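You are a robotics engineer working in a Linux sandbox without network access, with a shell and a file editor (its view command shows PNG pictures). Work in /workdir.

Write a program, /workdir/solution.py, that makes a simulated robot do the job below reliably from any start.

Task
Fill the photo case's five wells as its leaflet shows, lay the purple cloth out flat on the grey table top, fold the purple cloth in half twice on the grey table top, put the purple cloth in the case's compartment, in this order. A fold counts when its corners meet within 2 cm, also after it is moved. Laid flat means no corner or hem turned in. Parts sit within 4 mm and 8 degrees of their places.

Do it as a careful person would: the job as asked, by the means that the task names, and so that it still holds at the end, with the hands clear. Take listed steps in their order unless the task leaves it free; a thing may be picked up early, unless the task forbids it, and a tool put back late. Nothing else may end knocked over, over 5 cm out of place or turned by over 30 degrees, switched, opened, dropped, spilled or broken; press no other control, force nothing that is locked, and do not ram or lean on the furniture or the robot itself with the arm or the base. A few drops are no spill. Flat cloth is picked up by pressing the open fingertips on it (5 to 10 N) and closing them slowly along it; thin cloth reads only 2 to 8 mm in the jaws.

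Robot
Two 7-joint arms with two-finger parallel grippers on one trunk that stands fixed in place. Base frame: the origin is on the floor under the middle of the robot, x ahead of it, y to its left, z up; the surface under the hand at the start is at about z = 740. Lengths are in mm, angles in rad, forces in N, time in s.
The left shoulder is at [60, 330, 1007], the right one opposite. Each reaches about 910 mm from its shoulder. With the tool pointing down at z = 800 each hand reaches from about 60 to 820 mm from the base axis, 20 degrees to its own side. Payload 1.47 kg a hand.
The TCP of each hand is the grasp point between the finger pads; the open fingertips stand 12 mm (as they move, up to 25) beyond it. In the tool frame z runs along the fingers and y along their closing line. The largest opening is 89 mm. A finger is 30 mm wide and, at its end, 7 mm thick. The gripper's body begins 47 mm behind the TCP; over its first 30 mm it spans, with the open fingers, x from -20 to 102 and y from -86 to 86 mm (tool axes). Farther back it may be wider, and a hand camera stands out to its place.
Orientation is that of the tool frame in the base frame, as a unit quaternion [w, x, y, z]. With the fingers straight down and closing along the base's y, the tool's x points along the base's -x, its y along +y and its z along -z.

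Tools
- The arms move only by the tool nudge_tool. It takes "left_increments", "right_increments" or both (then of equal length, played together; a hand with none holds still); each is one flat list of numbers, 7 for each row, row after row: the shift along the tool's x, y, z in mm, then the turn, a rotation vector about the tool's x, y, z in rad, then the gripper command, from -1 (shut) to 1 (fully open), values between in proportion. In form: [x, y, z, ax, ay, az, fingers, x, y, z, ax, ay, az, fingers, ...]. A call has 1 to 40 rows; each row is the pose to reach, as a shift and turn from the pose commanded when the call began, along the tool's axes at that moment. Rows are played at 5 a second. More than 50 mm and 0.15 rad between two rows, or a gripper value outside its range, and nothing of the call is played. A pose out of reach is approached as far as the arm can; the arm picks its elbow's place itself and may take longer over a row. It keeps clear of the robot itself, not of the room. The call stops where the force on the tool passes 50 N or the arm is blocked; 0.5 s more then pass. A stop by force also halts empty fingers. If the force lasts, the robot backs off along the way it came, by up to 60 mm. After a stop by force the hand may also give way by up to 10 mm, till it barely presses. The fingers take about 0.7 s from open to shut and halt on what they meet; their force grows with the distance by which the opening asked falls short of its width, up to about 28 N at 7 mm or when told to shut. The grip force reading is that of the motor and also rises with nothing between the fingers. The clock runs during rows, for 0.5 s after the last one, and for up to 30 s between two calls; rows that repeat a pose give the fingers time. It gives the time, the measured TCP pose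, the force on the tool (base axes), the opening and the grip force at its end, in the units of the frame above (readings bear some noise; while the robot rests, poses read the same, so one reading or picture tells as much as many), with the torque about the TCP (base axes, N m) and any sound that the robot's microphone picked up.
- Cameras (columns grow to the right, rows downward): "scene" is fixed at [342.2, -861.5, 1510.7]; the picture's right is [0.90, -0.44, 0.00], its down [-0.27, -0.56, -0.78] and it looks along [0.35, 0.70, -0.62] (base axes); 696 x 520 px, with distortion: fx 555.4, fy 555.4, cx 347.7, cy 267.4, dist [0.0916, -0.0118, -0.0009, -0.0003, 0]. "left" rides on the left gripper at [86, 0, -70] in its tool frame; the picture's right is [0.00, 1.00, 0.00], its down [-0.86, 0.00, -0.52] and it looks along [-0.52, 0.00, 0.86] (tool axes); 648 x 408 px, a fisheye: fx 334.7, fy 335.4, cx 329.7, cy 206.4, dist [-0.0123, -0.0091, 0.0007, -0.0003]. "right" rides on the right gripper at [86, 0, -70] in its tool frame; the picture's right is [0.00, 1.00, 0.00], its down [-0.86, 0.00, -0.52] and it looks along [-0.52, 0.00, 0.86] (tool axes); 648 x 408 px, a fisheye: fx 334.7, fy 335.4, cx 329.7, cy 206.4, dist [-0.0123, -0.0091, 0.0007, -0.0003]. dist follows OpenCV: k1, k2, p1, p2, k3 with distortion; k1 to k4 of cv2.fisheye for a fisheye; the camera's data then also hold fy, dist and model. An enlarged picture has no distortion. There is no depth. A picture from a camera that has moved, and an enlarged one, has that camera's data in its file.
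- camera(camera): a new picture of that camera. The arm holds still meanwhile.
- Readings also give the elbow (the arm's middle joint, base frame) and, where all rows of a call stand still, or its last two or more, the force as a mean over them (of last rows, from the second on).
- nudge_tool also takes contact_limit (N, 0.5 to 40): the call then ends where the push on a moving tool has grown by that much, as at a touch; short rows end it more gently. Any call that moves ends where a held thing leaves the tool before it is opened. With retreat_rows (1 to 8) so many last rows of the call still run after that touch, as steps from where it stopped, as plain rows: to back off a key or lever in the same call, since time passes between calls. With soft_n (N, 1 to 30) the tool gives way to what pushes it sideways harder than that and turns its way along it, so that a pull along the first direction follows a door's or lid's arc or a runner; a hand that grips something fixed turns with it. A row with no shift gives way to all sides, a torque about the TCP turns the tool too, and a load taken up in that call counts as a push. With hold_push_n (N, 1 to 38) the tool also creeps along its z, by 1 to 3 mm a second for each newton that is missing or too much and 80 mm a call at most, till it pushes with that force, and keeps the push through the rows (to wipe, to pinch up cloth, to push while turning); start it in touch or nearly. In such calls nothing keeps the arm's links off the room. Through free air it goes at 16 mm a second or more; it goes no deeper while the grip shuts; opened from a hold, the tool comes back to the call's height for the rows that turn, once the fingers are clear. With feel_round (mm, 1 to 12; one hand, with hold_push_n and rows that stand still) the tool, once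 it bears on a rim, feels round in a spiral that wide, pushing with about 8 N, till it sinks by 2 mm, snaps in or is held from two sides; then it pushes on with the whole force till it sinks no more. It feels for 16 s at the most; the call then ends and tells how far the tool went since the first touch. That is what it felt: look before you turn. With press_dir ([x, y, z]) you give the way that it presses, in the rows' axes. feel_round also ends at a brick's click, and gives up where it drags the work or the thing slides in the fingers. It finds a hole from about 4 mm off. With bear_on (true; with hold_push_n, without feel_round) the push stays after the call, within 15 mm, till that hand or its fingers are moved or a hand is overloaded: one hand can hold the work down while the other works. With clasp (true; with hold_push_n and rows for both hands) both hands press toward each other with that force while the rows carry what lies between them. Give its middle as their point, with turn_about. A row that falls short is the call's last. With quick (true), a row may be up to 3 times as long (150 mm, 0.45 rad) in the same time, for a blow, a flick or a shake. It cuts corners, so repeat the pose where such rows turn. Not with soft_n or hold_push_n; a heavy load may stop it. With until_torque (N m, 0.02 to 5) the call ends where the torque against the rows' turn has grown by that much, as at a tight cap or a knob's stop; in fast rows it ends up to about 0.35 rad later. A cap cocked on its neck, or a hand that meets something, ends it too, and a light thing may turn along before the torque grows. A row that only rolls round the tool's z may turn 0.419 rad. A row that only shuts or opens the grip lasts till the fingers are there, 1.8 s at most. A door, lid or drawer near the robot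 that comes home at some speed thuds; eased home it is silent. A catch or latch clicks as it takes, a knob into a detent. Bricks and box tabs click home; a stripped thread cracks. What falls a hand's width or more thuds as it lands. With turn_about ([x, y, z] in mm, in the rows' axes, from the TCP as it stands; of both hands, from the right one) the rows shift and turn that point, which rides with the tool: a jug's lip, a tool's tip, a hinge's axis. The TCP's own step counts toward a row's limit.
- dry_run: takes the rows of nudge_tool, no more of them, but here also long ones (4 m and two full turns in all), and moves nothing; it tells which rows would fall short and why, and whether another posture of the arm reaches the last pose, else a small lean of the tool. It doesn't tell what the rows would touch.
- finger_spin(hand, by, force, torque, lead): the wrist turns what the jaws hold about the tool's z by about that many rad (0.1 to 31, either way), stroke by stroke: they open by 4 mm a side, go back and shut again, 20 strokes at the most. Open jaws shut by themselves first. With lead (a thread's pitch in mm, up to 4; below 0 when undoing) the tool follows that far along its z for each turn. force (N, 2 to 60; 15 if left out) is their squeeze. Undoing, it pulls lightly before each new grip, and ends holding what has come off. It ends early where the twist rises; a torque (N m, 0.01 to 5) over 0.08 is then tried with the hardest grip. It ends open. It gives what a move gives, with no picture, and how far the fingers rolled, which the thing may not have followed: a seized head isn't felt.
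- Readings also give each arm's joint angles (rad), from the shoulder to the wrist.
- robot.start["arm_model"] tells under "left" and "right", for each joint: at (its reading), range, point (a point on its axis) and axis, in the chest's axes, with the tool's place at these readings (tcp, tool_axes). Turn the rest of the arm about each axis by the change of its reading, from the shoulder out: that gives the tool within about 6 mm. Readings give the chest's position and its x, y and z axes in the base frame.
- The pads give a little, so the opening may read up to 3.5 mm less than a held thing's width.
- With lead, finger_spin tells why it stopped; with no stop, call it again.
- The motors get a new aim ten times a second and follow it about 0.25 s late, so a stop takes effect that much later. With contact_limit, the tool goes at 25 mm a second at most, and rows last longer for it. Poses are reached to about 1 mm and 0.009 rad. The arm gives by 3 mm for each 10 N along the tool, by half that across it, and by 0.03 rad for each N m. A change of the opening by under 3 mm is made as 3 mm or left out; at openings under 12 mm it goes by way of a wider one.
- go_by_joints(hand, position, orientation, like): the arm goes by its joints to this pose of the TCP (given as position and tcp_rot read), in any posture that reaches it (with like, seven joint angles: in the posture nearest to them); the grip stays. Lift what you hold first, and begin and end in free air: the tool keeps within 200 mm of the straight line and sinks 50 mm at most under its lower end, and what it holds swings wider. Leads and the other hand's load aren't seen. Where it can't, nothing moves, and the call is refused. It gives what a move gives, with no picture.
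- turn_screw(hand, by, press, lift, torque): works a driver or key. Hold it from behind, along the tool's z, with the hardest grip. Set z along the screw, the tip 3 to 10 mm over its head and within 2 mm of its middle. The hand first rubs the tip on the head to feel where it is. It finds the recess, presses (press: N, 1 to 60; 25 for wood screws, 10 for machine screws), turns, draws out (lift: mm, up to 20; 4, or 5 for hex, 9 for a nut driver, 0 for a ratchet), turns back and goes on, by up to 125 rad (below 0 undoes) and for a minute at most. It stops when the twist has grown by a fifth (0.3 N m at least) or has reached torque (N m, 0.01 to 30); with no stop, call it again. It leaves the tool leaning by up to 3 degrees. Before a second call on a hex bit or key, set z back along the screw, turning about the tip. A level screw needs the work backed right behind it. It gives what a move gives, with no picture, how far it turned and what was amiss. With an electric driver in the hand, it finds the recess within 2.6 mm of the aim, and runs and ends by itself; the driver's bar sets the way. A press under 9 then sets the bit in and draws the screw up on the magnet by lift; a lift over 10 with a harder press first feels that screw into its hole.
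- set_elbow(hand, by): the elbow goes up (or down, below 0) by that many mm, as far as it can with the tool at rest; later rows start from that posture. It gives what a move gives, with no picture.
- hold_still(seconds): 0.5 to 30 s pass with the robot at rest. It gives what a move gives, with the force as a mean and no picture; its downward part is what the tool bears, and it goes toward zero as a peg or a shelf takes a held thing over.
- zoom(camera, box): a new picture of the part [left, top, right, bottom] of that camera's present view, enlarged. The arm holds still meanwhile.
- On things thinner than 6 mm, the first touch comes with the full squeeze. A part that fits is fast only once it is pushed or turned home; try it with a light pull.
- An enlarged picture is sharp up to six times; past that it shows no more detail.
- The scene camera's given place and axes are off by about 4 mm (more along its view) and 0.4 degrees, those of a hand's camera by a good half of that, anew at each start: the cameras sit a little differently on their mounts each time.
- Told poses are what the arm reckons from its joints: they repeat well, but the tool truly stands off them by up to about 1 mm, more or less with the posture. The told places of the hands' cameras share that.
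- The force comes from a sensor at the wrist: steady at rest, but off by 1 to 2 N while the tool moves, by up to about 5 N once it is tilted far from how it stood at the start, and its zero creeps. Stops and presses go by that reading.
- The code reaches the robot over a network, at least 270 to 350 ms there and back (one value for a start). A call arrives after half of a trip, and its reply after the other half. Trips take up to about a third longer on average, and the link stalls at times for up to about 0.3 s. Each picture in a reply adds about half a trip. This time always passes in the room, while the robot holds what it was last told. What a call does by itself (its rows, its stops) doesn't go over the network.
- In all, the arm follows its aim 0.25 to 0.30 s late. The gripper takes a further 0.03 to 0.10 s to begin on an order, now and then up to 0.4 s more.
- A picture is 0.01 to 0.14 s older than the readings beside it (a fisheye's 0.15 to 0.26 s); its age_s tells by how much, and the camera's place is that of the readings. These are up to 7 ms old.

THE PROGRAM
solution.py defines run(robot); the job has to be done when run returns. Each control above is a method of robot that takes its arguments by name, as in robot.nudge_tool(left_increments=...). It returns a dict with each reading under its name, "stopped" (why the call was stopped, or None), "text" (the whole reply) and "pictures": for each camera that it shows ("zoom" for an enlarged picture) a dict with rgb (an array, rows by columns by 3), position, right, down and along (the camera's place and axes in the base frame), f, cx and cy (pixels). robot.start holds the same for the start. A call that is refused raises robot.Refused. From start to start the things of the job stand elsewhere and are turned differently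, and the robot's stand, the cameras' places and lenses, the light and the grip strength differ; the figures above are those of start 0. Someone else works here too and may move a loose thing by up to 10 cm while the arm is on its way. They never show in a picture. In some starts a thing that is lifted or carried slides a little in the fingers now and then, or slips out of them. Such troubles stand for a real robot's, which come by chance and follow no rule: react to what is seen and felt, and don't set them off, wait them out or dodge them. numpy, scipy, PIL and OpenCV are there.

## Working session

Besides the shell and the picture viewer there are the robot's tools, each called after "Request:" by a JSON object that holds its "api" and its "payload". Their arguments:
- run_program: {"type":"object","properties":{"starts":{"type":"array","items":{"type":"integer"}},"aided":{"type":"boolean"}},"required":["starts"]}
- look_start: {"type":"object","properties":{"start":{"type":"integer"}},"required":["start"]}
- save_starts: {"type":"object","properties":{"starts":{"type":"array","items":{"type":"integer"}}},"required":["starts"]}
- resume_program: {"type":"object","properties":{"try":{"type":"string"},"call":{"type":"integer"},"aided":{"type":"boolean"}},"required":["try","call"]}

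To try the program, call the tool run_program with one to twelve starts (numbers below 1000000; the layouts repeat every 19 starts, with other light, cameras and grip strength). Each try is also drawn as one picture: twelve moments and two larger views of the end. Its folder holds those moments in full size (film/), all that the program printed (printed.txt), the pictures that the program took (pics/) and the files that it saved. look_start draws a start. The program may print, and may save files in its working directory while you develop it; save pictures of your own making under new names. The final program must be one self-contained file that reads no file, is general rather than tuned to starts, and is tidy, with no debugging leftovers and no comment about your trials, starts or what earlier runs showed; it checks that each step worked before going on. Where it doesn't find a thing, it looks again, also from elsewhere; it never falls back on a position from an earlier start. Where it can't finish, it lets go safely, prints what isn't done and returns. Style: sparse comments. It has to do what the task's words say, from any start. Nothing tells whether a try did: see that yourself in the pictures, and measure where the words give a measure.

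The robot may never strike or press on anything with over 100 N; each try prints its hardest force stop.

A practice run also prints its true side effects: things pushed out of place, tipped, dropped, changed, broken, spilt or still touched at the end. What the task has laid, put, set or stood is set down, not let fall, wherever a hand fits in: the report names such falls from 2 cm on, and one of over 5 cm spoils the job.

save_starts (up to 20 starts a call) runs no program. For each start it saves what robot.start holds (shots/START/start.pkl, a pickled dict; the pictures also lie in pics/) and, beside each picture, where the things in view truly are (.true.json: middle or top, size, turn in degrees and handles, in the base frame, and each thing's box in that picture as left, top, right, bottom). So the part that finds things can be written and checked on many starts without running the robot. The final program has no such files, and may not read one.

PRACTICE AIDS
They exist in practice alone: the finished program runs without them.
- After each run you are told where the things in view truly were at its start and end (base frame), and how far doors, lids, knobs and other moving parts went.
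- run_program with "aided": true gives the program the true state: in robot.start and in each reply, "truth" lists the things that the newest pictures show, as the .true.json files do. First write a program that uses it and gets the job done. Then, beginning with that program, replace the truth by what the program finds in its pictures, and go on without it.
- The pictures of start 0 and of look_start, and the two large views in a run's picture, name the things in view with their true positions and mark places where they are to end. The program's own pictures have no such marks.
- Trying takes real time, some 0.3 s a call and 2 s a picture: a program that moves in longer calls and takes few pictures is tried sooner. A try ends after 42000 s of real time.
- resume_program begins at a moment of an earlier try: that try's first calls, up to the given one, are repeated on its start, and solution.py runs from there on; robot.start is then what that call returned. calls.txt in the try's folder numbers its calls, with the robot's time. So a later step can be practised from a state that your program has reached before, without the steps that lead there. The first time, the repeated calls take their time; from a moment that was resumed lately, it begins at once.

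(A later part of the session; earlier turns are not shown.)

Request:
{"api": "run_program", "payload": {"starts": [200,201,202,203,204,205,206,207,208,209,210,211], "aided": true}}

```text
start 200: the program ran to its end; ended at 212 s after 96 calls; force stops 0; side effects: none; picture: runs/068_start200/film.png
truly, at the start (base frame, mm): orange photo case middle [591.0, -153.0, 753.0], turned 4.0 degrees; puck light middle [573.0, -442.0, 765.0], turned -121.0 degrees; macro lens middle [329.0, -397.0, 768.0], turned -96.0 degrees; ball head middle [392.0, -403.0, 777.0], turned -96.0 degrees; putty pot middle [504.0, -414.0, 767.0], turned -96.0 degrees; lens spray middle [447.0, -409.0, 780.0], turned -96.0 degrees; purple cloth middle [421.0, -7.0, 762.0], its own corners [[401.0, 100.0, 741.0], [488.0, 17.0, 741.0], [364.0, -54.0, 741.0], [450.0, -75.0, 767.0]], 20% lying open; grey table top top [649.0, -60.0, 740.0], turned 90.0 degrees; case's compartment top [588.0, -97.0, 745.0], turned 4.0 degrees; narrow plywood board middle [460.0, -410.0, 744.0], turned -96.0 degrees
truly, at the end (base frame, mm): orange photo case middle [592.0, -153.0, 753.0], turned 4.0 degrees; puck light middle [450.0, -94.0, 758.0], turned 40.0 degrees; macro lens middle [329.0, -397.0, 768.0], turned -96.0 degrees; ball head middle [392.0, -403.0, 777.0], turned -96.0 degrees; putty pot middle [504.0, -414.0, 767.0], turned -96.0 degrees; lens spray middle [447.0, -409.0, 780.0], turned -96.0 degrees; purple cloth middle [417.0, -6.0, 760.0], its own corners [[401.0, 100.0, 741.0], [489.0, 16.0, 741.0], [358.0, -50.0, 743.0], [443.0, -74.0, 744.0]], 20% lying open; grey table top top [649.0, -60.0, 740.0], turned 90.0 degrees; case's compartment top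 [588.0, -97.0, 745.0], turned 4.0 degrees; narrow plywood board middle [460.0, -410.0, 744.0], turned -96.0 degrees; cross coupler middle [595.0, -585.0, 753.0], turned -45.0 degrees; teal gear motor middle [595.0, -686.0, 758.0], turned -90.0 degrees; nylon spacer middle [690.0, -580.0, 758.0], turned -90.0 degrees
Stopped: there is no room to set the puck light down. Not done: fill the wells, lay the cloth flat, fold the cloth, fold the cloth again, put the cloth in the compartment.

start 201: the program ran to its end; ended at 510 s after 257 calls; force stops 0; side effects: pk putty on the floor; picture: runs/068_start201/film.png
truly, at the start (base frame, mm): orange photo case middle [492.0, -174.0, 753.0], turned -68.0 degrees; puck light middle [579.0, -443.0, 765.0], turned -8.0 degrees; macro lens middle [327.0, -437.0, 768.0], turned -85.0 degrees; ball head middle [391.0, -431.0, 777.0], turned -85.0 degrees; putty pot middle [503.0, -420.0, 767.0], turned -85.0 degrees; lens spray middle [449.0, -354.0, 751.0], turned -175.0 degrees; purple cloth middle [435.0, 158.0, 758.0], its own corners [[469.0, 264.0, 741.0], [489.0, 133.0, 741.0], [365.0, 131.0, 757.0], [344.0, 148.0, 741.0]], 25% lying open; grey table top top [649.0, -60.0, 740.0], turned 90.0 degrees; case's compartment top [544.0, -153.0, 745.0], turned -68.0 degrees; narrow plywood board middle [459.0, -425.0, 744.0], turned -85.0 degrees
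truly, at the end (base frame, mm): orange photo case middle [492.0, -174.0, 753.0], turned -68.0 degrees; puck light middle [366.0, -153.0, 768.0], turned 24.0 degrees; macro lens middle [368.0, -225.0, 771.0], turned 12.0 degrees; ball head middle [425.0, -210.0, 780.0], turned 4.0 degrees; putty pot middle [80.0, -675.0, 17.0], turned -175.0 degrees; lens spray middle [491.0, -353.0, 751.0], turned -53.0 degrees; purple cloth middle [435.0, 158.0, 758.0], its own corners [[469.0, 264.0, 741.0], [489.0, 133.0, 741.0], [365.0, 131.0, 757.0], [344.0, 148.0, 741.0]], 25% lying open; grey table top top [649.0, -60.0, 740.0], turned 90.0 degrees; case's compartment top [544.0, -152.0, 745.0], turned -68.0 degrees; narrow plywood board middle [459.0, -425.0, 744.0], turned -85.0 degrees; cross coupler middle [595.0, -585.0, 753.0], turned -45.0 degrees; teal gear motor middle [595.0, -686.0, 758.0], turned -90.0 degrees; nylon spacer middle [690.0, -580.0, 758.0], turned -90.0 degrees
Stopped: the putty pot was not found. Not done: fill the wells, lay the cloth flat, fold the cloth, fold the cloth again, put the cloth in the compartment.

start 202: the program ran to its end; ended at 558 s after 275 calls; force stops 0; side effects: none; picture: runs/068_start202/film.png
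truly, at the start (base frame, mm): orange photo case middle [577.0, -225.0, 753.0], turned -87.0 degrees; puck light middle [574.0, -439.0, 765.0], turned -93.0 degrees; macro lens middle [325.0, -426.0, 768.0], turned -93.0 degrees; ball head middle [392.0, -359.0, 754.0], turned 61.0 degrees; putty pot middle [511.0, -459.0, 767.0], turned -149.0 degrees; lens spray middle [453.0, -441.0, 780.0], turned 13.0 degrees; purple cloth middle [387.0, 87.0, 759.0], its own corners [[386.0, 209.0, 741.0], [445.0, 94.0, 741.0], [340.0, 42.0, 763.0], [365.0, -2.0, 762.0]], 22% lying open; grey table top top [649.0, -60.0, 740.0], turned 90.0 degrees; case's compartment top [633.0, -222.0, 745.0], turned -87.0 degrees; narrow plywood board middle [456.0, -433.0, 744.0], turned -93.0 degrees; cross coupler middle [595.0, -585.0, 753.0], turned -45.0 degrees; nylon spacer middle [690.0, -580.0, 758.0], turned -90.0 degrees
truly, at the end (base frame, mm): orange photo case middle [577.0, -225.0, 753.0], turned -87.0 degrees; puck light middle [467.0, -161.0, 768.0], turned -33.0 degrees; macro lens middle [444.0, -231.0, 771.0], turned -42.0 degrees; ball head middle [502.0, -236.0, 780.0], turned 161.0 degrees; putty pot middle [445.0, -301.0, 770.0], turned 51.0 degrees; lens spray middle [505.0, -298.0, 783.0], turned 28.0 degrees; purple cloth middle [387.0, 88.0, 758.0], its own corners [[386.0, 209.0, 741.0], [444.0, 94.0, 741.0], [340.0, 42.0, 763.0], [365.0, -2.0, 762.0]], 22% lying open; grey table top top [649.0, -60.0, 740.0], turned 90.0 degrees; case's compartment top [633.0, -222.0, 745.0], turned -87.0 degrees; narrow plywood board middle [456.0, -433.0, 744.0], turned -93.0 degrees; cross coupler middle [595.0, -585.0, 753.0], turned -45.0 degrees; teal gear motor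 middle [595.0, -686.0, 758.0], turned -90.0 degrees; nylon spacer middle [690.0, -580.0, 758.0], turned -90.0 degrees
Done: the wells are filled and the cloth lies folded in the compartment.

start 203: the program ran to its end; ended at 741 s after 316 calls; force stops 0; side effects: pk head on the floor; picture: runs/068_start203/film.png
truly, at the start (base frame, mm): orange photo case middle [437.0, -180.0, 753.0], turned -95.0 degrees; puck light middle [522.0, -393.0, 765.0], turned -111.0 degrees; macro lens middle [273.0, -375.0, 768.0], turned -90.0 degrees; ball head middle [337.0, -375.0, 777.0], turned -90.0 degrees; putty pot middle [448.0, -403.0, 767.0], turned -139.0 degrees; lens spray middle [362.0, -307.0, 762.0], turned -140.0 degrees; purple cloth middle [389.0, 92.0, 757.0], its own corners [[389.0, 211.0, 741.0], [443.0, 95.0, 741.0], [311.0, -6.0, 789.0], [334.0, 15.0, 753.0]], 22% lying open; grey table top top [599.0, -10.0, 740.0], turned 90.0 degrees; case's compartment top [493.0, -184.0, 745.0], turned -95.0 degrees; photo kit leaflet middle [835.0, -172.0, 873.0], turned -77.0 degrees; narrow plywood board middle [405.0, -375.0, 744.0], turned -90.0 degrees; nylon spacer middle [640.0, -530.0, 758.0], turned -90.0 degrees; roller post middle [715.0, -508.0, 760.0], turned -90.0 degrees; cross coupler middle [545.0, -535.0, 753.0], turned -45.0 degrees; nylon spacer middle [640.0, -560.0, 758.0], turned -90.0 degrees; roller post middle [715.0, -556.0, 760.0], turned -90.0 degrees
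truly, at the end (base frame, mm): orange photo case middle [437.0, -180.0, 753.0], turned -95.0 degrees; puck light middle [335.0, -103.0, 768.0], turned -102.0 degrees; macro lens middle [304.0, -169.0, 771.0], turned -36.0 degrees; ball head middle [309.0, -337.0, 28.0], turned -109.0 degrees; putty pot middle [448.0, -403.0, 767.0], turned -139.0 degrees; lens spray middle [413.0, -316.0, 751.0], turned 66.0 degrees; purple cloth middle [389.0, 92.0, 756.0], its own corners [[389.0, 211.0, 741.0], [443.0, 95.0, 741.0], [311.0, -6.0, 789.0], [334.0, 15.0, 753.0]], 22% lying open; grey table top top [599.0, -10.0, 740.0], turned 90.0 degrees; case's compartment top [493.0, -184.0, 745.0], turned -95.0 degrees; narrow plywood board middle [405.0, -375.0, 744.0], turned -90.0 degrees; cross coupler middle [545.0, -535.0, 753.0], turned -45.0 degrees; teal gear motor middle [545.0, -636.0, 758.0], turned -90.0 degrees; nylon spacer middle [640.0, -530.0, 758.0], turned -90.0 degrees; nylon spacer middle [640.0, -560.0, 758.0], turned -90.0 degrees; brass thumb nut middle [640.0, -590.0, 754.0], turned -90.0 degrees; pin rack middle [640.0, -575.0, 747.0], turned -90.0 degrees
Stopped: the ball head could not be put in its well. Not done: fill the wells, lay the cloth flat, fold the cloth, fold the cloth again, put the cloth in the compartment.

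start 204: the program ran to its end; ended at 463 s after 248 calls; force stops 0; side effects: none; picture: runs/068_start204/film.png
truly, at the start (base frame, mm): orange photo case middle [416.0, -238.0, 753.0], turned -91.0 degrees; puck light middle [525.0, -450.0, 765.0], turned -90.0 degrees; macro lens middle [273.0, -425.0, 768.0], turned -90.0 degrees; ball head middle [337.0, -425.0, 777.0], turned -90.0 degrees; putty pot middle [462.0, -397.0, 767.0], turned 8.0 degrees; lens spray middle [392.0, -425.0, 780.0], turned -90.0 degrees; purple cloth middle [358.0, 99.0, 761.0], its own corners [[374.0, 207.0, 741.0], [427.0, 87.0, 741.0], [259.0, -32.0, 764.0], [297.0, 83.0, 741.0]], 22% lying open; grey table top top [599.0, -60.0, 740.0], turned 90.0 degrees; case's compartment top [472.0, -239.0, 745.0], turned -91.0 degrees; narrow plywood board middle [405.0, -425.0, 744.0], turned -90.0 degrees; cross coupler middle [545.0, -585.0, 753.0], turned -45.0 degrees; nylon spacer middle [640.0, -580.0, 758.0], turned -90.0 degrees; photo kit leaflet middle [815.0, -146.0, 873.0], turned -86.0 degrees; nylon spacer middle [640.0, -610.0, 758.0], turned -90.0 degrees
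truly, at the end (base frame, mm): orange photo case middle [416.0, -238.0, 753.0], turned -91.0 degrees; puck light middle [309.0, -168.0, 768.0], turned 10.0 degrees; macro lens middle [283.0, -235.0, 771.0], turned -173.0 degrees; ball head middle [341.0, -245.0, 780.0], turned -64.0 degrees; putty pot middle [281.0, -306.0, 770.0], turned 30.0 degrees; lens spray middle [340.0, -307.0, 783.0], turned -105.0 degrees; purple cloth middle [359.0, 99.0, 760.0], its own corners [[374.0, 207.0, 741.0], [428.0, 89.0, 741.0], [259.0, -32.0, 764.0], [297.0, 83.0, 741.0]], 22% lying open; grey table top top [599.0, -60.0, 740.0], turned 90.0 degrees; case's compartment top [472.0, -239.0, 745.0], turned -91.0 degrees; narrow plywood board middle [405.0, -425.0, 744.0], turned -90.0 degrees; cross coupler middle [545.0, -585.0, 753.0], turned -45.0 degrees; nylon spacer middle [640.0, -580.0, 758.0], turned -90.0 degrees; teal gear motor middle [545.0, -686.0, 758.0], turned -90.0 degrees; nylon spacer middle [640.0, -610.0, 758.0], turned -90.0 degrees; brass thumb nut middle [640.0, -640.0, 754.0], turned -90.0 degrees; pin rack middle [640.0, -625.0, 747.0], turned -90.0 degrees
Done: the wells are filled and the cloth lies folded in the compartment.

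start 205: the program ran to its end; ended at 340 s after 159 calls; force stops 0; side effects: none; picture: runs/068_start205/film.png
truly, at the start (base frame, mm): orange photo case middle [464.0, -128.0, 753.0], turned 73.0 degrees; puck light middle [508.0, -393.0, 765.0], turned 83.0 degrees; macro lens middle [275.0, -355.0, 768.0], turned -94.0 degrees; ball head middle [339.0, -359.0, 777.0], turned -94.0 degrees; putty pot middle [435.0, -331.0, 767.0], turned 94.0 degrees; lens spray middle [400.0, -385.0, 780.0], turned -83.0 degrees; purple cloth middle [334.0, 171.0, 757.0], its own corners [[360.0, 288.0, 741.0], [392.0, 157.0, 740.0], [214.0, 107.0, 767.0], [235.0, 119.0, 741.0]], 27% lying open; grey table top top [599.0, -10.0, 740.0], turned 90.0 degrees; case's compartment top [411.0, -112.0, 745.0], turned 73.0 degrees; narrow plywood board middle [406.0, -364.0, 744.0], turned -94.0 degrees; cross coupler middle [545.0, -535.0, 753.0], turned -45.0 degrees
truly, at the end (base frame, mm): orange photo case middle [467.0, -129.0, 753.0], turned 73.0 degrees; puck light middle [445.0, 65.0, 756.0], turned 135.0 degrees; macro lens middle [275.0, -355.0, 768.0], turned -94.0 degrees; ball head middle [339.0, -359.0, 777.0], turned -94.0 degrees; putty pot middle [435.0, -331.0, 767.0], turned 94.0 degrees; lens spray middle [400.0, -385.0, 780.0], turned -83.0 degrees; purple cloth middle [333.0, 174.0, 754.0], its own corners [[362.0, 293.0, 741.0], [396.0, 162.0, 740.0], [213.0, 107.0, 766.0], [235.0, 119.0, 741.0]], 28% lying open; grey table top top [599.0, -10.0, 740.0], turned 90.0 degrees; case's compartment top [413.0, -112.0, 745.0], turned 73.0 degrees; narrow plywood board middle [406.0, -364.0, 744.0], turned -94.0 degrees;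 cross coupler middle [545.0, -535.0, 753.0], turned -45.0 degrees; teal gear motor middle [545.0, -636.0, 758.0], turned -90.0 degrees; nylon spacer middle [640.0, -530.0, 758.0], turned -90.0 degrees; nylon spacer middle [640.0, -560.0, 758.0], turned -90.0 degrees; brass thumb nut middle [640.0, -590.0, 754.0], turned -90.0 degrees; pin rack middle [640.0, -575.0, 747.0], turned -90.0 degrees
Stopped: the puck light was not found. Not done: fill the wells, lay the cloth flat, fold the cloth, fold the cloth again, put the cloth in the compartment.

start 206: the program ran to its end; ended at 600 s after 302 calls; force stops 0; side effects: none; picture: runs/068_start206/film.png
truly, at the start (base frame, mm): orange photo case middle [555.0, -127.0, 753.0], turned -6.0 degrees; puck light middle [572.0, -394.0, 765.0], turned -95.0 degrees; macro lens middle [323.0, -372.0, 768.0], turned -95.0 degrees; ball head middle [379.0, -342.0, 777.0], turned -60.0 degrees; putty pot middle [498.0, -388.0, 767.0], turned -95.0 degrees; lens spray middle [432.0, -392.0, 780.0], turned -73.0 degrees; purple cloth middle [402.0, 188.0, 758.0], its own corners [[429.0, 295.0, 741.0], [469.0, 169.0, 742.0], [283.0, 91.0, 741.0], [383.0, 119.0, 768.0]], 21% lying open; grey table top top [649.0, -10.0, 740.0], turned 90.0 degrees; case's compartment top [561.0, -72.0, 745.0], turned -6.0 degrees; narrow plywood board middle [455.0, -384.0, 744.0], turned -95.0 degrees
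truly, at the end (base frame, mm): orange photo case middle [556.0, -127.0, 753.0], turned -6.0 degrees; puck light middle [477.0, -228.0, 768.0], turned -96.0 degrees; macro lens middle [543.0, -262.0, 771.0], turned -92.0 degrees; ball head middle [556.0, -203.0, 780.0], turned -92.0 degrees; putty pot middle [612.0, -269.0, 770.0], turned 143.0 degrees; lens spray middle [618.0, -209.0, 783.0], turned -118.0 degrees; purple cloth middle [402.0, 188.0, 758.0], its own corners [[429.0, 295.0, 741.0], [469.0, 169.0, 742.0], [283.0, 90.0, 741.0], [383.0, 119.0, 768.0]], 21% lying open; grey table top top [649.0, -10.0, 740.0], turned 90.0 degrees; case's compartment top [562.0, -71.0, 745.0], turned -6.0 degrees; narrow plywood board middle [455.0, -384.0, 744.0], turned -95.0 degrees; cross coupler middle [595.0, -535.0, 753.0], turned -45.0 degrees; teal gear motor middle [595.0, -636.0, 758.0], turned -90.0 degrees; nylon spacer middle [690.0, -530.0, 758.0], turned -90.0 degrees; nylon spacer middle [690.0, -560.0, 758.0], turned -90.0 degrees
Done: the wells are filled and the cloth lies folded in the compartment.

start 207: the program ran to its end; ended at 322 s after 170 calls; force stops 0; side effects: none; picture: runs/068_start207/film.png
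truly, at the start (base frame, mm): orange photo case middle [557.0, -100.0, 753.0], turned -78.0 degrees; puck light middle [578.0, -294.0, 765.0], turned 83.0 degrees; macro lens middle [323.0, -325.0, 768.0], turned -90.0 degrees; ball head middle [387.0, -325.0, 777.0], turned -90.0 degrees; putty pot middle [442.0, -264.0, 756.0], turned -174.0 degrees; lens spray middle [472.0, -341.0, 780.0], turned -49.0 degrees; purple cloth middle [453.0, 97.0, 759.0], its own corners [[447.0, 213.0, 741.0], [514.0, 94.0, 742.0], [367.0, -1.0, 741.0], [404.0, 4.0, 796.0]], 22% lying open; grey table top top [648.0, 40.0, 740.0], turned 90.0 degrees; case's compartment top [612.0, -88.0, 745.0], turned -78.0 degrees; narrow plywood board middle [455.0, -325.0, 744.0], turned -90.0 degrees; cross coupler middle [595.0, -485.0, 753.0], turned -45.0 degrees
truly, at the end (base frame, mm): orange photo case middle [557.0, -100.0, 753.0], turned -78.0 degrees; puck light middle [437.0, -56.0, 768.0], turned 127.0 degrees; macro lens middle [346.0, 165.0, 759.0], turned 134.0 degrees; ball head middle [387.0, -325.0, 777.0], turned -90.0 degrees; putty pot middle [442.0, -264.0, 756.0], turned -174.0 degrees; lens spray middle [472.0, -341.0, 780.0], turned -49.0 degrees; purple cloth middle [453.0, 97.0, 758.0], its own corners [[446.0, 214.0, 741.0], [514.0, 94.0, 742.0], [366.0, 0.0, 741.0], [396.0, 3.0, 793.0]], 23% lying open; grey table top top [648.0, 40.0, 740.0], turned 90.0 degrees; case's compartment top [612.0, -88.0, 745.0], turned -78.0 degrees; narrow plywood board middle [455.0, -325.0, 744.0], turned -90.0 degrees; cross coupler middle [595.0, -485.0, 753.0], turned -45.0 degrees; teal gear motor middle [595.0, -586.0, 758.0], turned -90.0 degrees; nylon spacer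 middle [690.0, -480.0, 758.0], turned -90.0 degrees; nylon spacer middle [690.0, -510.0, 758.0], turned -90.0 degrees; brass thumb nut middle [690.0, -540.0, 754.0], turned -90.0 degrees; pin rack middle [690.0, -525.0, 747.0], turned -90.0 degrees
Stopped: the macro lens could not be put in its well. Not done: fill the wells, lay the cloth flat, fold the cloth, fold the cloth again, put the cloth in the compartment.

start 208: the program ran to its end; ended at 684 s after 343 calls; force stops 0; side effects: none; picture: runs/068_start208/film.png
truly, at the start (base frame, mm): orange photo case middle [560.0, -205.0, 753.0], turned -80.0 degrees; puck light middle [673.0, -425.0, 765.0], turned -90.0 degrees; macro lens middle [423.0, -425.0, 768.0], turned -90.0 degrees; ball head middle [503.0, -445.0, 777.0], turned -176.0 degrees; putty pot middle [599.0, -436.0, 767.0], turned -134.0 degrees; lens spray middle [525.0, -399.0, 780.0], turned -179.0 degrees; purple cloth middle [487.0, 62.0, 758.0], its own corners [[499.0, 198.0, 741.0], [534.0, 68.0, 741.0], [380.0, 5.0, 761.0], [390.0, 9.0, 741.0]], 23% lying open; grey table top top [749.0, -60.0, 740.0], turned 90.0 degrees; case's compartment top [616.0, -196.0, 745.0], turned -80.0 degrees; narrow plywood board middle [555.0, -425.0, 744.0], turned -90.0 degrees
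truly, at the end (base frame, mm): orange photo case middle [560.0, -205.0, 753.0], turned -80.0 degrees; puck light middle [443.0, -157.0, 768.0], turned -92.0 degrees; macro lens middle [429.0, -228.0, 771.0], turned -107.0 degrees; ball head middle [488.0, -226.0, 780.0], turned 52.0 degrees; putty pot middle [440.0, -297.0, 770.0], turned -119.0 degrees; lens spray middle [496.0, -289.0, 783.0], turned 164.0 degrees; purple cloth middle [487.0, 61.0, 756.0], its own corners [[507.0, 200.0, 741.0], [535.0, 68.0, 741.0], [380.0, 5.0, 760.0], [382.0, 10.0, 741.0]], 24% lying open; grey table top top [749.0, -60.0, 740.0], turned 90.0 degrees; case's compartment top [616.0, -196.0, 745.0], turned -80.0 degrees; narrow plywood board middle [555.0, -425.0, 744.0], turned -90.0 degrees
Done: the wells are filled and the cloth lies folded in the compartment.

start 209: the program ran to its end; ended at 460 s after 236 calls; force stops 0; side effects: none; picture: runs/068_start209/film.png
truly, at the start (base frame, mm): orange photo case middle [561.0, -133.0, 753.0], turned -84.0 degrees; puck light middle [625.0, -392.0, 765.0], turned -102.0 degrees; macro lens middle [380.0, -341.0, 768.0], turned -102.0 degrees; ball head middle [435.0, -373.0, 777.0], turned 132.0 degrees; putty pot middle [562.0, -387.0, 767.0], turned -48.0 degrees; lens spray middle [497.0, -365.0, 780.0], turned -102.0 degrees; purple cloth middle [423.0, 136.0, 759.0], its own corners [[456.0, 253.0, 741.0], [487.0, 131.0, 741.0], [344.0, 104.0, 741.0], [334.0, 107.0, 741.0]], 25% lying open; grey table top top [699.0, -10.0, 740.0], turned 90.0 degrees; case's compartment top [617.0, -127.0, 745.0], turned -84.0 degrees; narrow plywood board middle [510.0, -368.0, 744.0], turned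 -102.0 degrees
truly, at the end (base frame, mm): orange photo case middle [561.0, -133.0, 753.0], turned -84.0 degrees; puck light middle [448.0, -77.0, 768.0], turned -42.0 degrees; macro lens middle [429.0, -148.0, 771.0], turned -19.0 degrees; ball head middle [487.0, -148.0, 780.0], turned 162.0 degrees; putty pot middle [434.0, -217.0, 770.0], turned -93.0 degrees; lens spray middle [492.0, -211.0, 783.0], turned -87.0 degrees; purple cloth middle [424.0, 136.0, 754.0], its own corners [[477.0, 259.0, 741.0], [488.0, 133.0, 741.0], [343.0, 102.0, 741.0], [333.0, 114.0, 741.0]], 26% lying open; grey table top top [699.0, -10.0, 740.0], turned 90.0 degrees; case's compartment top [617.0, -127.0, 745.0], turned -84.0 degrees; narrow plywood board middle [510.0, -368.0, 744.0], turned -102.0 degrees; cross coupler middle [645.0, -535.0, 753.0], turned -45.0 degrees; teal gear motor middle [645.0, -636.0, 758.0], turned -90.0 degrees
Done: the wells are filled and the cloth lies folded in the compartment.

start 210: the program ran to its end; ended at 717 s after 364 calls; force stops 0; side effects: none; picture: runs/068_start210/film.png
truly, at the start (base frame, mm): orange photo case middle [571.0, -289.0, 753.0], turned -99.0 degrees; puck light middle [624.0, -537.0, 765.0], turned -96.0 degrees; macro lens middle [376.0, -512.0, 768.0], turned -96.0 degrees; ball head middle [439.0, -519.0, 777.0], turned -96.0 degrees; putty pot middle [551.0, -530.0, 767.0], turned -96.0 degrees; lens spray middle [494.0, -524.0, 780.0], turned -96.0 degrees; purple cloth middle [436.0, -91.0, 761.0], its own corners [[423.0, 28.0, 741.0], [506.0, -63.0, 741.0], [377.0, -218.0, 740.0], [378.0, -183.0, 752.0]], 22% lying open; grey table top top [699.0, -160.0, 740.0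], turned 90.0 degrees; case's compartment top [627.0, -297.0, 745.0], turned -99.0 degrees; narrow plywood board middle [507.0, -525.0, 744.0], turned -96.0 degrees
truly, at the end (base frame, mm): orange photo case middle [571.0, -289.0, 753.0], turned -99.0 degrees; puck light middle [475.0, -205.0, 768.0], turned -78.0 degrees; macro lens middle [440.0, -271.0, 771.0], turned -110.0 degrees; ball head middle [496.0, -287.0, 780.0], turned -58.0 degrees; putty pot middle [427.0, -338.0, 770.0], turned -50.0 degrees; lens spray middle [487.0, -347.0, 783.0], turned 55.0 degrees; purple cloth middle [435.0, -91.0, 761.0], its own corners [[423.0, 28.0, 741.0], [506.0, -63.0, 741.0], [377.0, -218.0, 740.0], [378.0, -183.0, 752.0]], 22% lying open; grey table top top [699.0, -160.0, 740.0], turned 90.0 degrees; case's compartment top [627.0, -297.0, 745.0], turned -99.0 degrees; narrow plywood board middle [507.0, -526.0, 744.0], turned -96.0 degrees
Done: the wells are filled and the cloth lies folded in the compartment.

start 211: the program ran to its end; ended at 453 s after 211 calls; force stops 0; side effects: pk lens on the floor; picture: runs/068_start211/film.png
truly, at the start (base frame, mm): orange photo case middle [480.0, -259.0, 753.0], turned -80.0 degrees; puck light middle [572.0, -470.0, 765.0], turned -87.0 degrees; macro lens middle [322.0, -484.0, 768.0], turned -87.0 degrees; ball head middle [386.0, -481.0, 777.0], turned -87.0 degrees; putty pot middle [463.0, -485.0, 767.0], turned -143.0 degrees; lens spray middle [414.0, -410.0, 762.0], turned -175.0 degrees; purple cloth middle [369.0, -30.0, 757.0], its own corners [[383.0, 95.0, 741.0], [422.0, -28.0, 741.0], [264.0, -122.0, 757.0], [232.0, -77.0, 723.0]], 29% lying open; grey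 table top top [649.0, -110.0, 740.0], turned 90.0 degrees; case's compartment top [535.0, -250.0, 745.0], turned -80.0 degrees; narrow plywood board middle [454.0, -477.0, 744.0], turned -87.0 degrees
truly, at the end (base frame, mm): orange photo case middle [480.0, -259.0, 753.0], turned -80.0 degrees; puck light middle [362.0, -210.0, 768.0], turned -26.0 degrees; macro lens middle [3.0, -2077.0, 19.0], turned 75.0 degrees; ball head middle [386.0, -481.0, 777.0], turned -87.0 degrees; putty pot middle [463.0, -485.0, 767.0], turned -143.0 degrees; lens spray middle [414.0, -410.0, 762.0], turned -175.0 degrees; purple cloth middle [369.0, -30.0, 757.0], its own corners [[383.0, 95.0, 741.0], [422.0, -28.0, 741.0], [264.0, -122.0, 757.0], [232.0, -77.0, 723.0]], 29% lying open; grey table top top [649.0, -110.0, 740.0], turned 90.0 degrees; case's compartment top [535.0, -250.0, 745.0], turned -80.0 degrees; narrow plywood board middle [454.0, -477.0, 744.0], turned -87.0 degrees; cross coupler middle [595.0, -635.0, 753.0], turned -45.0 degrees
Stopped: the macro lens was not found. Not done: fill the wells, lay the cloth flat, fold the cloth, fold the cloth again, put the cloth in the compartment.
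```

```bash
cd /workdir && for s in 200 201 203 211; do echo == $s; grep -v '^\[' runs/068_start$s/log.txt | grep -E 'inspect|grasp|stand|DROP|STOP|held|at grip' | tail -n 22 | cut -c1-130; done
```

```text
== 200
  grasp [573.0, -441.6, 788.9] -165.0 0.0 20.9 70.0
  at grip [-0.1, -0.2, -0.1] 79.9
DROP puck light [544.6, -325.9] 0.9
  inspect puck light [526.5, -263.7, 756.3] 157.2 31.9 [565.0, -368.0, 762.0]
  inspect puck light [553.3, -483.0, 762.5] 9.2 11.0 [565.0, -368.0, 762.0]
  inspect puck light [655.5, -503.5, 757.5] 94.9 25.6 [565.0, -368.0, 762.0]
  inspect puck light [565.1, -367.0, 762.9] 158.1 65.6 [565.0, -368.0, 762.0]
  grasp [565.2, -366.4, 784.0] 83.7 11.0 13.9 70.0
  at grip [-0.6, -0.0, -0.3] 86.8
  stand at [345.0, 165.0, 740.0] -180.0 90 56.8
  inspect puck light [566.1, -352.3, 757.6] 179.6 68.3 [566.0, -353.0, 756.0]
  grasp [566.1, -359.6, 777.4] 90.0 33.0 11.0 70.0
  at grip [-0.3, -0.2, -0.3] 77.5
  stand at [345.0, 165.0, 740.0] -180.0 90 56.8
  held [1.0, 0.7, 0.4] 0.4 83.9
  stand at [345.0, 165.0, 740.0] -18.0 90 57.2
  held [-0.3, -0.3, 0.0] 0.1 83.3
  stand at [345.0, 140.0, 740.0] -162.0 90 57.1
  held [0.6, 0.3, 0.0] 0.0 83.5
  stand at [345.0, 140.0, 740.0] -18.0 90 57.1
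  held [0.0, -0.0, 0.2] 0.0 83.8
STOPPED there is no room to set the puck light down
== 201
  grasp [390.6, -430.7, 790.5] 75.0 0.0 18.2 47.0
  at grip [0.8, -0.4, 1.3] 14.9
  inspect ball head [303.2, -450.8, 763.7] 90.7 72.3 [304.0, -451.0, 764.0]
  grasp [305.1, -450.5, 779.8] -171.6 0.0 7.6 47.0
  at grip [0.1, 0.2, 0.1] 91.0
  stand at [345.0, -10.0, 740.0] 0.0 90 0.9
  held [1.3, -0.0, 0.4] 0.6 95.5
  inspect ball head [344.2, -10.6, 754.0] 89.1 77.1 [345.0, -10.0, 755.0]
  grasp [351.0, -10.6, 767.5] -180.4 33.0 11.5 47.0
  at grip [1.2, 0.9, 0.4] 77.4
  stand at [345.0, -10.0, 740.0] -216.0 0 56.2
  held [-0.7, -0.2, 0.2] 0.9 65.4
  inspect ball head [344.1, -9.1, 767.3] 0.1 82.4 [345.0, -9.0, 768.0]
  grasp [344.1, -9.1, 781.4] -150.0 0.0 30.1 47.0
  at grip [-0.1, 0.4, 0.8] 88.5
  held [0.2, -0.7, -0.3] 0.3 79.4
  inspect putty pot [501.9, -420.3, 766.7] 0.1 90.9 [503.0, -420.0, 767.0]
  grasp [501.9, -420.3, 790.4] -210.0 0.0 19.0 51.7
  at grip [0.6, 0.1, 0.7] 87.1
DROP putty pot [425.7, -329.9] 13.0
  inspect putty pot [392.1, -289.6, 770.0] 0.0 0.0 [80.0, -675.0, 17.0]
STOPPED the putty pot was not found
== 203
  inspect ball head [448.9, -419.0, 777.0] 0.0 0.0 [309.0, -337.0, 28.0]
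  inspect ball head [453.6, -383.4, 780.5] 0.0 0.0 [309.0, -337.0, 28.0]
  inspect ball head [306.3, -166.3, 774.1] 176.7 49.6 [309.0, -337.0, 28.0]
  inspect ball head [446.9, -402.9, 765.0] 170.8 43.8 [309.0, -337.0, 28.0]
  inspect ball head [304.9, -168.4, 776.4] 171.5 50.6 [309.0, -337.0, 28.0]
  grasp [314.1, -158.9, 801.8] -135.0 44.0 4.5 47.0
  at grip [2.2, 3.0, 1.5] 28.1
  inspect ball head [304.0, -170.0, 793.8] 10.9 49.7 [309.0, -337.0, 28.0]
  inspect ball head [446.8, -398.0, 780.5] 0.0 0.0 [309.0, -337.0, 28.0]
  inspect ball head [306.9, -165.1, 778.3] 177.9 50.8 [309.0, -337.0, 28.0]
  grasp [313.1, -159.1, 798.8] -135.0 33.0 3.7 47.0
  at grip [2.0, 2.6, 1.8] 33.2
  inspect ball head [305.8, -162.7, 785.3] 4.2 42.2 [309.0, -337.0, 28.0]
  inspect ball head [448.7, -398.0, 780.5] 0.0 0.0 [309.0, -337.0, 28.0]
  inspect ball head [309.5, -165.0, 786.1] 6.4 46.4 [309.0, -337.0, 28.0]
  inspect ball head [454.3, -380.9, 780.5] 0.0 0.0 [309.0, -337.0, 28.0]
  inspect ball head [309.0, -176.3, 784.1] 8.6 45.7 [309.0, -337.0, 28.0]
  inspect ball head [451.7, -400.8, 794.5] 29.1 36.6 [309.0, -337.0, 28.0]
  inspect ball head [303.6, -168.6, 794.3] 23.1 54.0 [309.0, -337.0, 28.0]
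  grasp [302.9, -161.4, 812.0] -84.8 22.0 3.9 47.0
  at grip [-0.3, 2.0, -0.9] 44.2
STOPPED the ball head could not be put in its well
== 211
  inspect macro lens [404.9, -280.5, 785.0] 0.0 0.0 [3.0, -2077.0, 19.0]
  inspect macro lens [389.8, -477.2, 775.9] 0.0 0.0 [3.0, -2077.0, 19.0]
  inspect macro lens [239.0, -141.5, 759.2] 0.0 0.0 [3.0, -2077.0, 19.0]
  inspect macro lens [357.6, -283.4, 792.9] 0.0 0.0 [3.0, -2077.0, 19.0]
  inspect macro lens [258.5, -219.5, 766.9] 0.0 0.0 [3.0, -2077.0, 19.0]
  inspect macro lens [65.3, -372.3, 717.8] 7.6 8.2 [3.0, -2077.0, 19.0]
  inspect macro lens [243.5, -332.4, 766.9] 0.0 0.0 [3.0, -2077.0, 19.0]
  inspect macro lens [238.2, -242.8, 759.2] 0.0 0.0 [3.0, -2077.0, 19.0]
  inspect macro lens [367.3, -358.4, 785.0] 0.0 0.0 [3.0, -2077.0, 19.0]
  inspect macro lens [645.2, -309.5, 771.9] 0.0 0.0 [3.0, -2077.0, 19.0]
  inspect macro lens [645.3, -251.9, 764.0] 0.0 0.0 [3.0, -2077.0, 19.0]
  inspect macro lens [203.7, 79.3, 766.9] 0.0 0.0 [3.0, -2077.0, 19.0]
  inspect macro lens [386.8, -479.8, 773.6] 0.0 0.0 [3.0, -2077.0, 19.0]
  inspect macro lens [589.5, -615.5, 766.9] 0.0 0.0 [3.0, -2077.0, 19.0]
  inspect macro lens [195.4, -421.5, 766.9] 0.0 0.0 [3.0, -2077.0, 19.0]
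  inspect macro lens [684.9, -688.5, 759.2] 0.0 0.0 [3.0, -2077.0, 19.0]
  inspect macro lens [429.4, -337.4, 785.0] 0.0 0.0 [3.0, -2077.0, 19.0]
  inspect macro lens [205.0, 49.4, 766.9] 0.0 0.0 [3.0, -2077.0, 19.0]
  inspect macro lens [596.9, -641.3, 759.0] 0.0 0.0 [3.0, -2077.0, 19.0]
  inspect macro lens [705.5, -637.6, 767.6] 68.7 28.8 [3.0, -2077.0, 19.0]
  inspect macro lens [420.2, -281.2, 785.0] 0.0 0.0 [3.0, -2077.0, 19.0]
STOPPED the macro lens was not found
```

```bash
cd /workdir && for s in 205 207; do echo == $s; grep -v '^\[' runs/068_start$s/log.txt | grep -E 'inspect|grasp|stand|DROP|STOP|held|at grip|spotted puck' | tail -n 32 | cut -c1-170; done
```

```text
== 205
  held [0.7, -0.2, 0.1] 0.5 88.5
  inspect puck light [444.7, 66.4, 755.7] 5.7 46.4 [445.0, 65.0, 756.0]
  spotted puck light [([525.0, -370.0], 55), ([282.0, -157.0], 55), ([309.0, -67.0], 55), ([235.0, -44.0], 32), ([367.0, -433.0], 30), ([230.0, -334.0], 29), ([229.0, -39
  inspect puck light [525.0, -370.0, 758.0] 0.0 0.0 [445.0, 65.0, 756.0]
  inspect puck light [269.1, -156.8, 758.3] 83.4 19.8 [445.0, 65.0, 756.0]
  inspect puck light [299.6, -67.1, 771.3] 83.6 21.9 [445.0, 65.0, 756.0]
  inspect puck light [211.6, -43.4, 720.3] 107.5 21.2 [445.0, 65.0, 756.0]
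  spotted puck light [([641.0, -433.0], 33), ([295.0, 18.0], 27), ([231.0, -349.0], 27), ([532.0, -433.0], 27), ([292.0, -431.0], 26), ([238.0, 234.0], 20), ([446.0, 67.0
  inspect puck light [627.7, -446.9, 748.8] 109.5 15.7 [445.0, 65.0, 756.0]
  inspect puck light [298.8, 29.4, 792.8] 112.4 11.7 [445.0, 65.0, 756.0]
  inspect puck light [229.5, -345.3, 758.8] 7.6 22.0 [445.0, 65.0, 756.0]
  inspect puck light [501.9, -436.1, 744.6] 5.7 10.2 [445.0, 65.0, 756.0]
  spotted puck light [([228.0, -325.0], 33), ([366.0, 47.0], 33), ([113.0, -315.0], 32), ([299.0, -440.0], 31), ([238.0, 22.0], 28), ([551.0, -13.0], 19), ([600.0, 119.0]
  inspect puck light [226.8, -325.0, 769.4] 107.3 19.7 [445.0, 65.0, 756.0]
  inspect puck light [360.2, 44.4, 761.3] 91.7 16.5 [445.0, 65.0, 756.0]
  inspect puck light [308.7, -436.9, 773.1] 122.9 18.6 [445.0, 65.0, 756.0]
  spotted puck light [([239.0, 38.0], 29), ([237.0, -213.0], 29), ([335.0, -272.0], 27), ([481.0, -288.0], 23), ([330.0, -224.0], 20), ([372.0, -424.0], 20), ([230.0, 200
  inspect puck light [213.6, 58.0, 755.4] 18.0 13.4 [445.0, 65.0, 756.0]
  inspect puck light [224.1, -222.1, 750.2] 51.2 14.5 [445.0, 65.0, 756.0]
  inspect puck light [328.1, -296.3, 728.6] 97.2 14.9 [445.0, 65.0, 756.0]
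  inspect puck light [464.5, -306.1, 733.0] 101.7 20.7 [445.0, 65.0, 756.0]
  spotted puck light [([120.0, -469.0], 55), ([174.0, -28.0], 55), ([369.0, -432.0], 36), ([262.0, -431.0], 34), ([229.0, -393.0], 34), ([108.0, -344.0], 30), ([303.0, -5
  inspect puck light [113.1, -379.3, 747.0] 16.0 14.1 [445.0, 65.0, 756.0]
  inspect puck light [222.5, -89.4, 781.8] 9.3 6.9 [445.0, 65.0, 756.0]
  inspect puck light [365.4, -414.0, 729.1] 103.3 31.8 [445.0, 65.0, 756.0]
  inspect puck light [254.0, -418.0, 758.3] 54.5 17.0 [445.0, 65.0, 756.0]
  spotted puck light [([111.0, 318.0], 39), ([107.0, -345.0], 32), ([238.0, 234.0], 24), ([641.0, -433.0], 38), ([293.0, 18.0], 32), ([232.0, -366.0], 31), ([294.0, -432.
  inspect puck light [123.1, 291.3, 836.8] 81.7 20.6 [445.0, 65.0, 756.0]
  inspect puck light [237.8, 233.6, 756.5] 0.0 0.0 [445.0, 65.0, 756.0]
  inspect puck light [651.8, -419.3, 818.6] 111.6 21.2 [445.0, 65.0, 756.0]
  spotted puck light [([551.0, -12.0], 19), ([600.0, 110.0], 14), ([228.0, -321.0], 33), ([366.0, 47.0], 32), ([304.0, 2.0], 31), ([96.0, -362.0], 31), ([296.0, -440.0], 
STOPPED the puck light was not found
== 207
  at grip [2.4, 0.3, 1.0] 39.7
  inspect macro lens [307.6, -215.8, 759.6] 89.2 77.5 [307.0, -217.0, 759.0]
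  grasp [310.7, -213.7, 773.8] -146.7 22.0 19.9 56.5
  at grip [0.3, -0.3, 0.3] 73.2
  stand at [345.0, 165.0, 740.0] 0.0 90 21.1
  held [-0.8, 1.1, 2.4] 3.3 65.6
  inspect macro lens [344.9, 165.4, 758.5] 89.3 85.5 [345.0, 164.0, 759.0]
  grasp [355.2, 165.4, 771.3] -180.0 33.0 16.7 56.5
  at grip [0.7, -0.3, 0.5] 65.0
  stand at [345.0, 165.0, 740.0] -180.0 0 56.0
  held [1.3, -0.7, -1.9] 0.8 70.7
  inspect macro lens [344.8, 165.2, 760.3] 0.4 88.0 [345.0, 164.0, 759.0]
  grasp [344.8, 165.2, 782.6] -255.0 0.0 32.9 56.5
  at grip [-0.3, -0.7, 0.6] 84.4
  stand at [345.0, 165.0, 740.0] -180.0 0 57.3
  held [0.3, -0.7, -0.6] 2.7 96.6
  inspect macro lens [346.1, 165.0, 760.4] 0.4 86.3 [347.0, 164.0, 759.0]
  grasp [346.0, 165.0, 782.7] -255.0 0.0 33.0 56.5
  at grip [-0.2, 0.2, 0.5] 79.1
  stand at [345.0, 165.0, 740.0] -180.0 0 60.7
  held [0.7, -0.5, -0.1] 1.3 90.4
  inspect macro lens [345.3, 165.6, 760.6] 0.4 86.5 [346.0, 165.0, 759.0]
  grasp [345.3, 165.6, 783.0] -255.0 0.0 33.2 56.5
  at grip [0.4, -0.4, 0.4] 76.2
  stand at [345.0, 165.0, 740.0] -180.0 0 61.8
  held [0.6, -0.5, -0.1] 0.4 79.2
  inspect macro lens [345.2, 165.3, 760.5] 0.4 86.5 [346.0, 164.0, 759.0]
  grasp [345.2, 165.3, 782.8] -255.0 0.0 33.1 56.5
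  at grip [0.0, -0.3, 0.3] 75.3
  stand at [345.0, 165.0, 740.0] -180.0 0 62.0
  held [0.5, -0.9, 0.1] 0.2 74.2
STOPPED the macro lens could not be put in its well
```

```bash
cd /workdir && n=$(grep -n 'stand at' runs/068_start200/log.txt | head -1 | cut -d: -f1); sed -n "$((n-1)),$((n+46))p" runs/068_start200/log.txt | cut -c1-330
```

```text
[52] {right: 4} real=2.0/141 t=110.0 R[565.4,-367.0,872.8] F[0.4,-0.1,0.6] w42.0 q[0.7,0.4,-0.9,2.0,0.6,1.0,1.2] !! ['stopped in row 4 (right hand): the held thing left the tool; the commanded pose is now the measured one']
  stand at [345.0, 165.0, 740.0] -180.0 90 56.8
[53] {right: 18} real=5.4/149 t=116.6 R[324.7,164.9,888.4] F[1.5,0.3,1.9] w42.0 q[1.1,0.4,0.3,2.0,-1.3,1.1,2.3]
[54] {right: 15, contact_limit: 8} real=3.6/153 t=120.6 R[325.1,164.8,820.3] F[2.0,0.6,2.3] w42.0 q[1.1,0.5,0.3,2.0,-1.4,1.1,2.4]
[55] {right: 16} real=3.3/156 t=124.7 R[485.2,-320.9,1130.9] F[0.1,0.0,0.2] w88.8 q[1.4,-0.6,-1.1,1.7,-0.3,1.6,-1.3]
[56] set_elbow {hand: right, by: 37.3432413357213} real=1.6/158 t=126.3 R[485.7,-320.6,1131.2] F[0.0,-0.1,0.6] w88.8 q[0.9,-0.3,-0.9,1.8,0.0,1.5,-1.5]
[57] camera {camera: right} real=1.1/159
  spotted puck light [([567.0, -349.0], 55), ([306.0, -517.0], 55), ([566.0, -352.0], 52), ([579.0, -448.0], 55), ([283.0, -102.0], 26), ([424.0, -140.0], 24), ([282.0, -375.0], 23), ([403.0, -482.0], 22), ([283.0, -438.0], 22), ([440.0, -337.0], 20), ([318.0, -483.0], 20)]
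  spotted macro lens [([329.0, -396.0], 68), ([393.0, -403.0], 53), ([237.0, -90.0], 33), ([664.0, -279.0], 45), ([591.0, -287.0], 44), ([519.0, -259.0], 37), ([593.0, -227.0], 35), ([660.0, -221.0], 28)]
  spotted ball head [([325.0, -397.0], 56), ([389.0, -403.0], 45), ([506.0, -424.0], 21)]
  spotted putty pot [([502.0, -413.0], 68)]
  spotted lens spray [([446.0, -409.0], 66)]
[58] {right: 7} real=5.7/168 t=131.4 R[566.0,-359.6,873.0] F[0.0,-0.5,0.2] w88.8 q[0.8,0.4,-0.9,2.0,0.3,0.9,-1.8]
[59] zoom {camera: right, box: [218.0, 49.0, 444.0, 272.0]} real=1.6/170
[60] {right: 10} real=2.4/172 t=134.9 R[557.0,-351.9,873.0] F[-0.1,-0.3,0.0] w88.8 q[1.0,0.4,-1.1,2.1,0.5,0.9,-0.7]
[61] zoom {camera: right, box: [217.0, 50.0, 442.0, 273.0]} real=1.1/173
  inspect puck light [566.1, -352.3, 757.6] 179.6 68.3 [566.0, -353.0, 756.0]
  grasp [566.1, -359.6, 777.4] 90.0 33.0 11.0 70.0
[62] {right: 17} real=10.3/207 t=149.6 R[565.4,-359.6,805.3] F[-0.1,-0.3,1.1] w71.3 q[0.6,0.8,-1.0,1.9,1.2,1.4,0.6]
[63] {right: 7, contact_limit: 5} real=2.3/209 t=152.0 R[566.4,-359.5,777.8] F[0.2,-0.1,0.7] w71.3 q[0.5,0.8,-1.0,1.9,1.2,1.4,0.6]
[64] zoom {camera: right, box: [204.0, 136.0, 456.0, 384.0]} real=1.3/211
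  at grip [-0.3, -0.2, -0.3] 77.5
[65] {right: 5} real=2.6/213 t=154.7 R[566.4,-359.5,778.0] F[-0.1,-0.5,1.1] w51.7 q[0.5,0.8,-1.0,1.9,1.2,1.4,0.6]
[66] {right: 4} real=2.4/216 t=156.4 R[566.1,-359.7,862.8] F[-0.2,-0.6,0.3] w51.7 q[0.6,0.7,-1.1,1.9,1.1,1.5,0.7]
  stand at [345.0, 165.0, 740.0] -180.0 90 56.8
[67] {right: 22} real=8.2/227 t=162.6 R[456.9,-123.2,909.6] F[0.8,-0.2,0.6] w51.7 q[2.3,0.8,-1.9,2.6,1.6,0.8,3.1] !! ['right hand out of reach, approached as far as the arm can: row 16 (row 16: joint 7 at its end (1 is at the shoulder); short by 10.0 mm and 0.07 rad)']
[68] set_elbow {hand: right, by: 88.41627501085804} real=2.1/230 t=163.9 R[457.0,-122.9,909.5] F[1.0,-0.3,0.3] w51.7 q[2.4,0.8,-1.9,2.6,1.5,0.7,3.1] !! ['right hand out of reach, approached as far as the arm can: row 1']
[69] {right: 40, contact_limit: 8} real=1.7/232 t=165.5 R[457.3,-123.1,909.2] F[1.1,-0.4,0.9] w51.7 q[2.3,0.8,-1.9,2.6,1.6,0.8,3.1] !! ['right hand out of reach, approached as far as the arm can: row 1 (row 1: joint 7 at its end (1 is at the shoulder); short by 5.0 mm and 0.035 rad)']
[70] zoom {camera: right, box: [204.0, 135.0, 456.0, 384.0]} real=1.5/234
  held [1.0, 0.7, 0.4] 0.4 83.9
[71] {right: 19} real=1.8/235 t=167.4 R[457.1,-122.9,908.9] F[1.2,-0.3,0.7] w51.7 q[2.3,0.8,-1.9,2.6,1.6,0.8,3.1] !! ['right hand out of reach, approached as far as the arm can: row 1 (row 1: joint 7 at its end (1 is at the shoulder); short by 19.0 mm and 0.14 rad)']
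  stand at [345.0, 165.0, 740.0] -18.0 90 57.2
[72] {right: 13} real=3.7/243 t=170.5 R[457.3,-122.9,909.7] F[0.9,-0.3,0.8] w51.7 q[2.3,0.8,-1.9,2.6,1.6,0.8,3.1] !! ['right hand out of reach, approached as far as the arm can: row 2 (row 2: joint 7 at its end (1 is at the shoulder); short by 30.0 mm and 0.14 rad)']
[73] set_elbow {hand: right, by: 82.50632437336304} real=1.6/245 t=171.7 R[457.3,-122.9,909.6] F[0.9,-0.3,0.5] w51.7 q[2.3,0.8,-1.9,2.6,1.5,0.7,3.1] !! ['right hand out of reach, approached as far as the arm can: row 1']
[74] {right: 40, contact_limit: 8} real=1.6/247 t=173.2 R[457.1,-121.5,907.7] F[0.9,-0.3,0.4] w51.7 q[2.3,0.8,-1.9,2.6,1.6,0.7,3.1] !! ['right hand out of reach, approached as far as the arm can: row 1 (row 1: joint 7 at its end (1 is at the shoulder); short by 3.0 mm and 0.017 rad)']
[75] zoom {camera: right, box: [205.0, 132.0, 458.0, 382.0]} real=1.2/248
  held [-0.3, -0.3, 0.0] 0.1 83.3
[76] {right: 11} real=1.7/250 t=174.9 R[457.1,-120.3,907.6] F[1.3,-0.5,0.2] w51.7 q[2.3,0.8,-1.9,2.6,1.6,0.8,3.1] !! ['right hand out of reach, approached as far as the arm can: row 1 (row 1: joint 7 at its end (1 is at the shoulder); short by 30.0 mm and 0.14 rad)']
  stand at [345.0, 140.0, 740.0] -162.0 90 57.1
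[77] {right: 19} real=3.4/256 t=177.7 R[457.3,-120.7,908.1] F[0.9,0.2,0.4] w51.7 q[2.3,0.9,-1.9,2.6,1.6,0.9,3.1] !! ['right hand out of reach, approached as far as the arm can: row 2 (row 2: joint 7 at its end (1 is at the shoulder); short by 18.0 mm and 0.14 rad)']
[78] set_elbow {hand: right, by: 98.51599940293994} real=1.7/257 t=179.0 R[457.2,-120.5,908.0] F[1.2,-0.3,0.6] w51.7 q[2.3,0.8,-1.9,2.6,1.5,0.7,3.1] !! ['right hand out of reach, approached as far as the arm can: row 1']
[79] {right: 40, contact_limit: 8} real=1.7/260 t=180.5 R[457.2,-120.4,907.9] F[0.9,0.0,0.7] w51.7 q[2.3,0.8,-1.9,2.6,1.6,0.8,3.1] !! ['right hand out of reach, approached as far as the arm can: row 1 (row 1: joint 7 at its end (1 is at the shoulder); short by 4.0 mm and 0.035 rad)']
[80] zoom {camera: right, box: [205.0, 133.0, 457.0, 382.0]} real=1.2/261
  held [0.6, 0.3, 0.0] 0.0 83.5
[81] {right: 17} real=2.0/263 t=182.3 R[457.1,-120.2,907.9] F[0.9,-0.1,0.9] w51.7 q[2.3,0.8,-1.9,2.6,1.6,0.8,3.1] !! ['right hand out of reach, approached as far as the arm can: row 1 (row 1: joint 7 at its end (1 is at the shoulder); short by 19.0 mm and 0.14 rad)']
  stand at [345.0, 140.0, 740.0] -18.0 90 57.1
[82] {right: 13} real=3.3/268 t=185.1 R[457.2,-120.2,910.0] F[1.1,-0.6,0.7] w51.7 q[2.3,0.8,-1.9,2.6,1.6,0.8,3.1] !! ['right hand out of reach, approached as far as the arm can: row 2 (row 2: joint 7 at its end (1 is at the shoulder); short by 27.0 mm and 0.14 rad)']
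[83] set_elbow {hand: right, by: 87.39547108486158} real=1.6/270 t=186.4 R[457.2,-120.4,909.8] F[1.3,-0.5,0.6] w51.7 q[2.3,0.8,-1.9,2.6,1.5,0.8,3.1] !! ['right hand out of reach, approached as far as the arm can: row 1']
```

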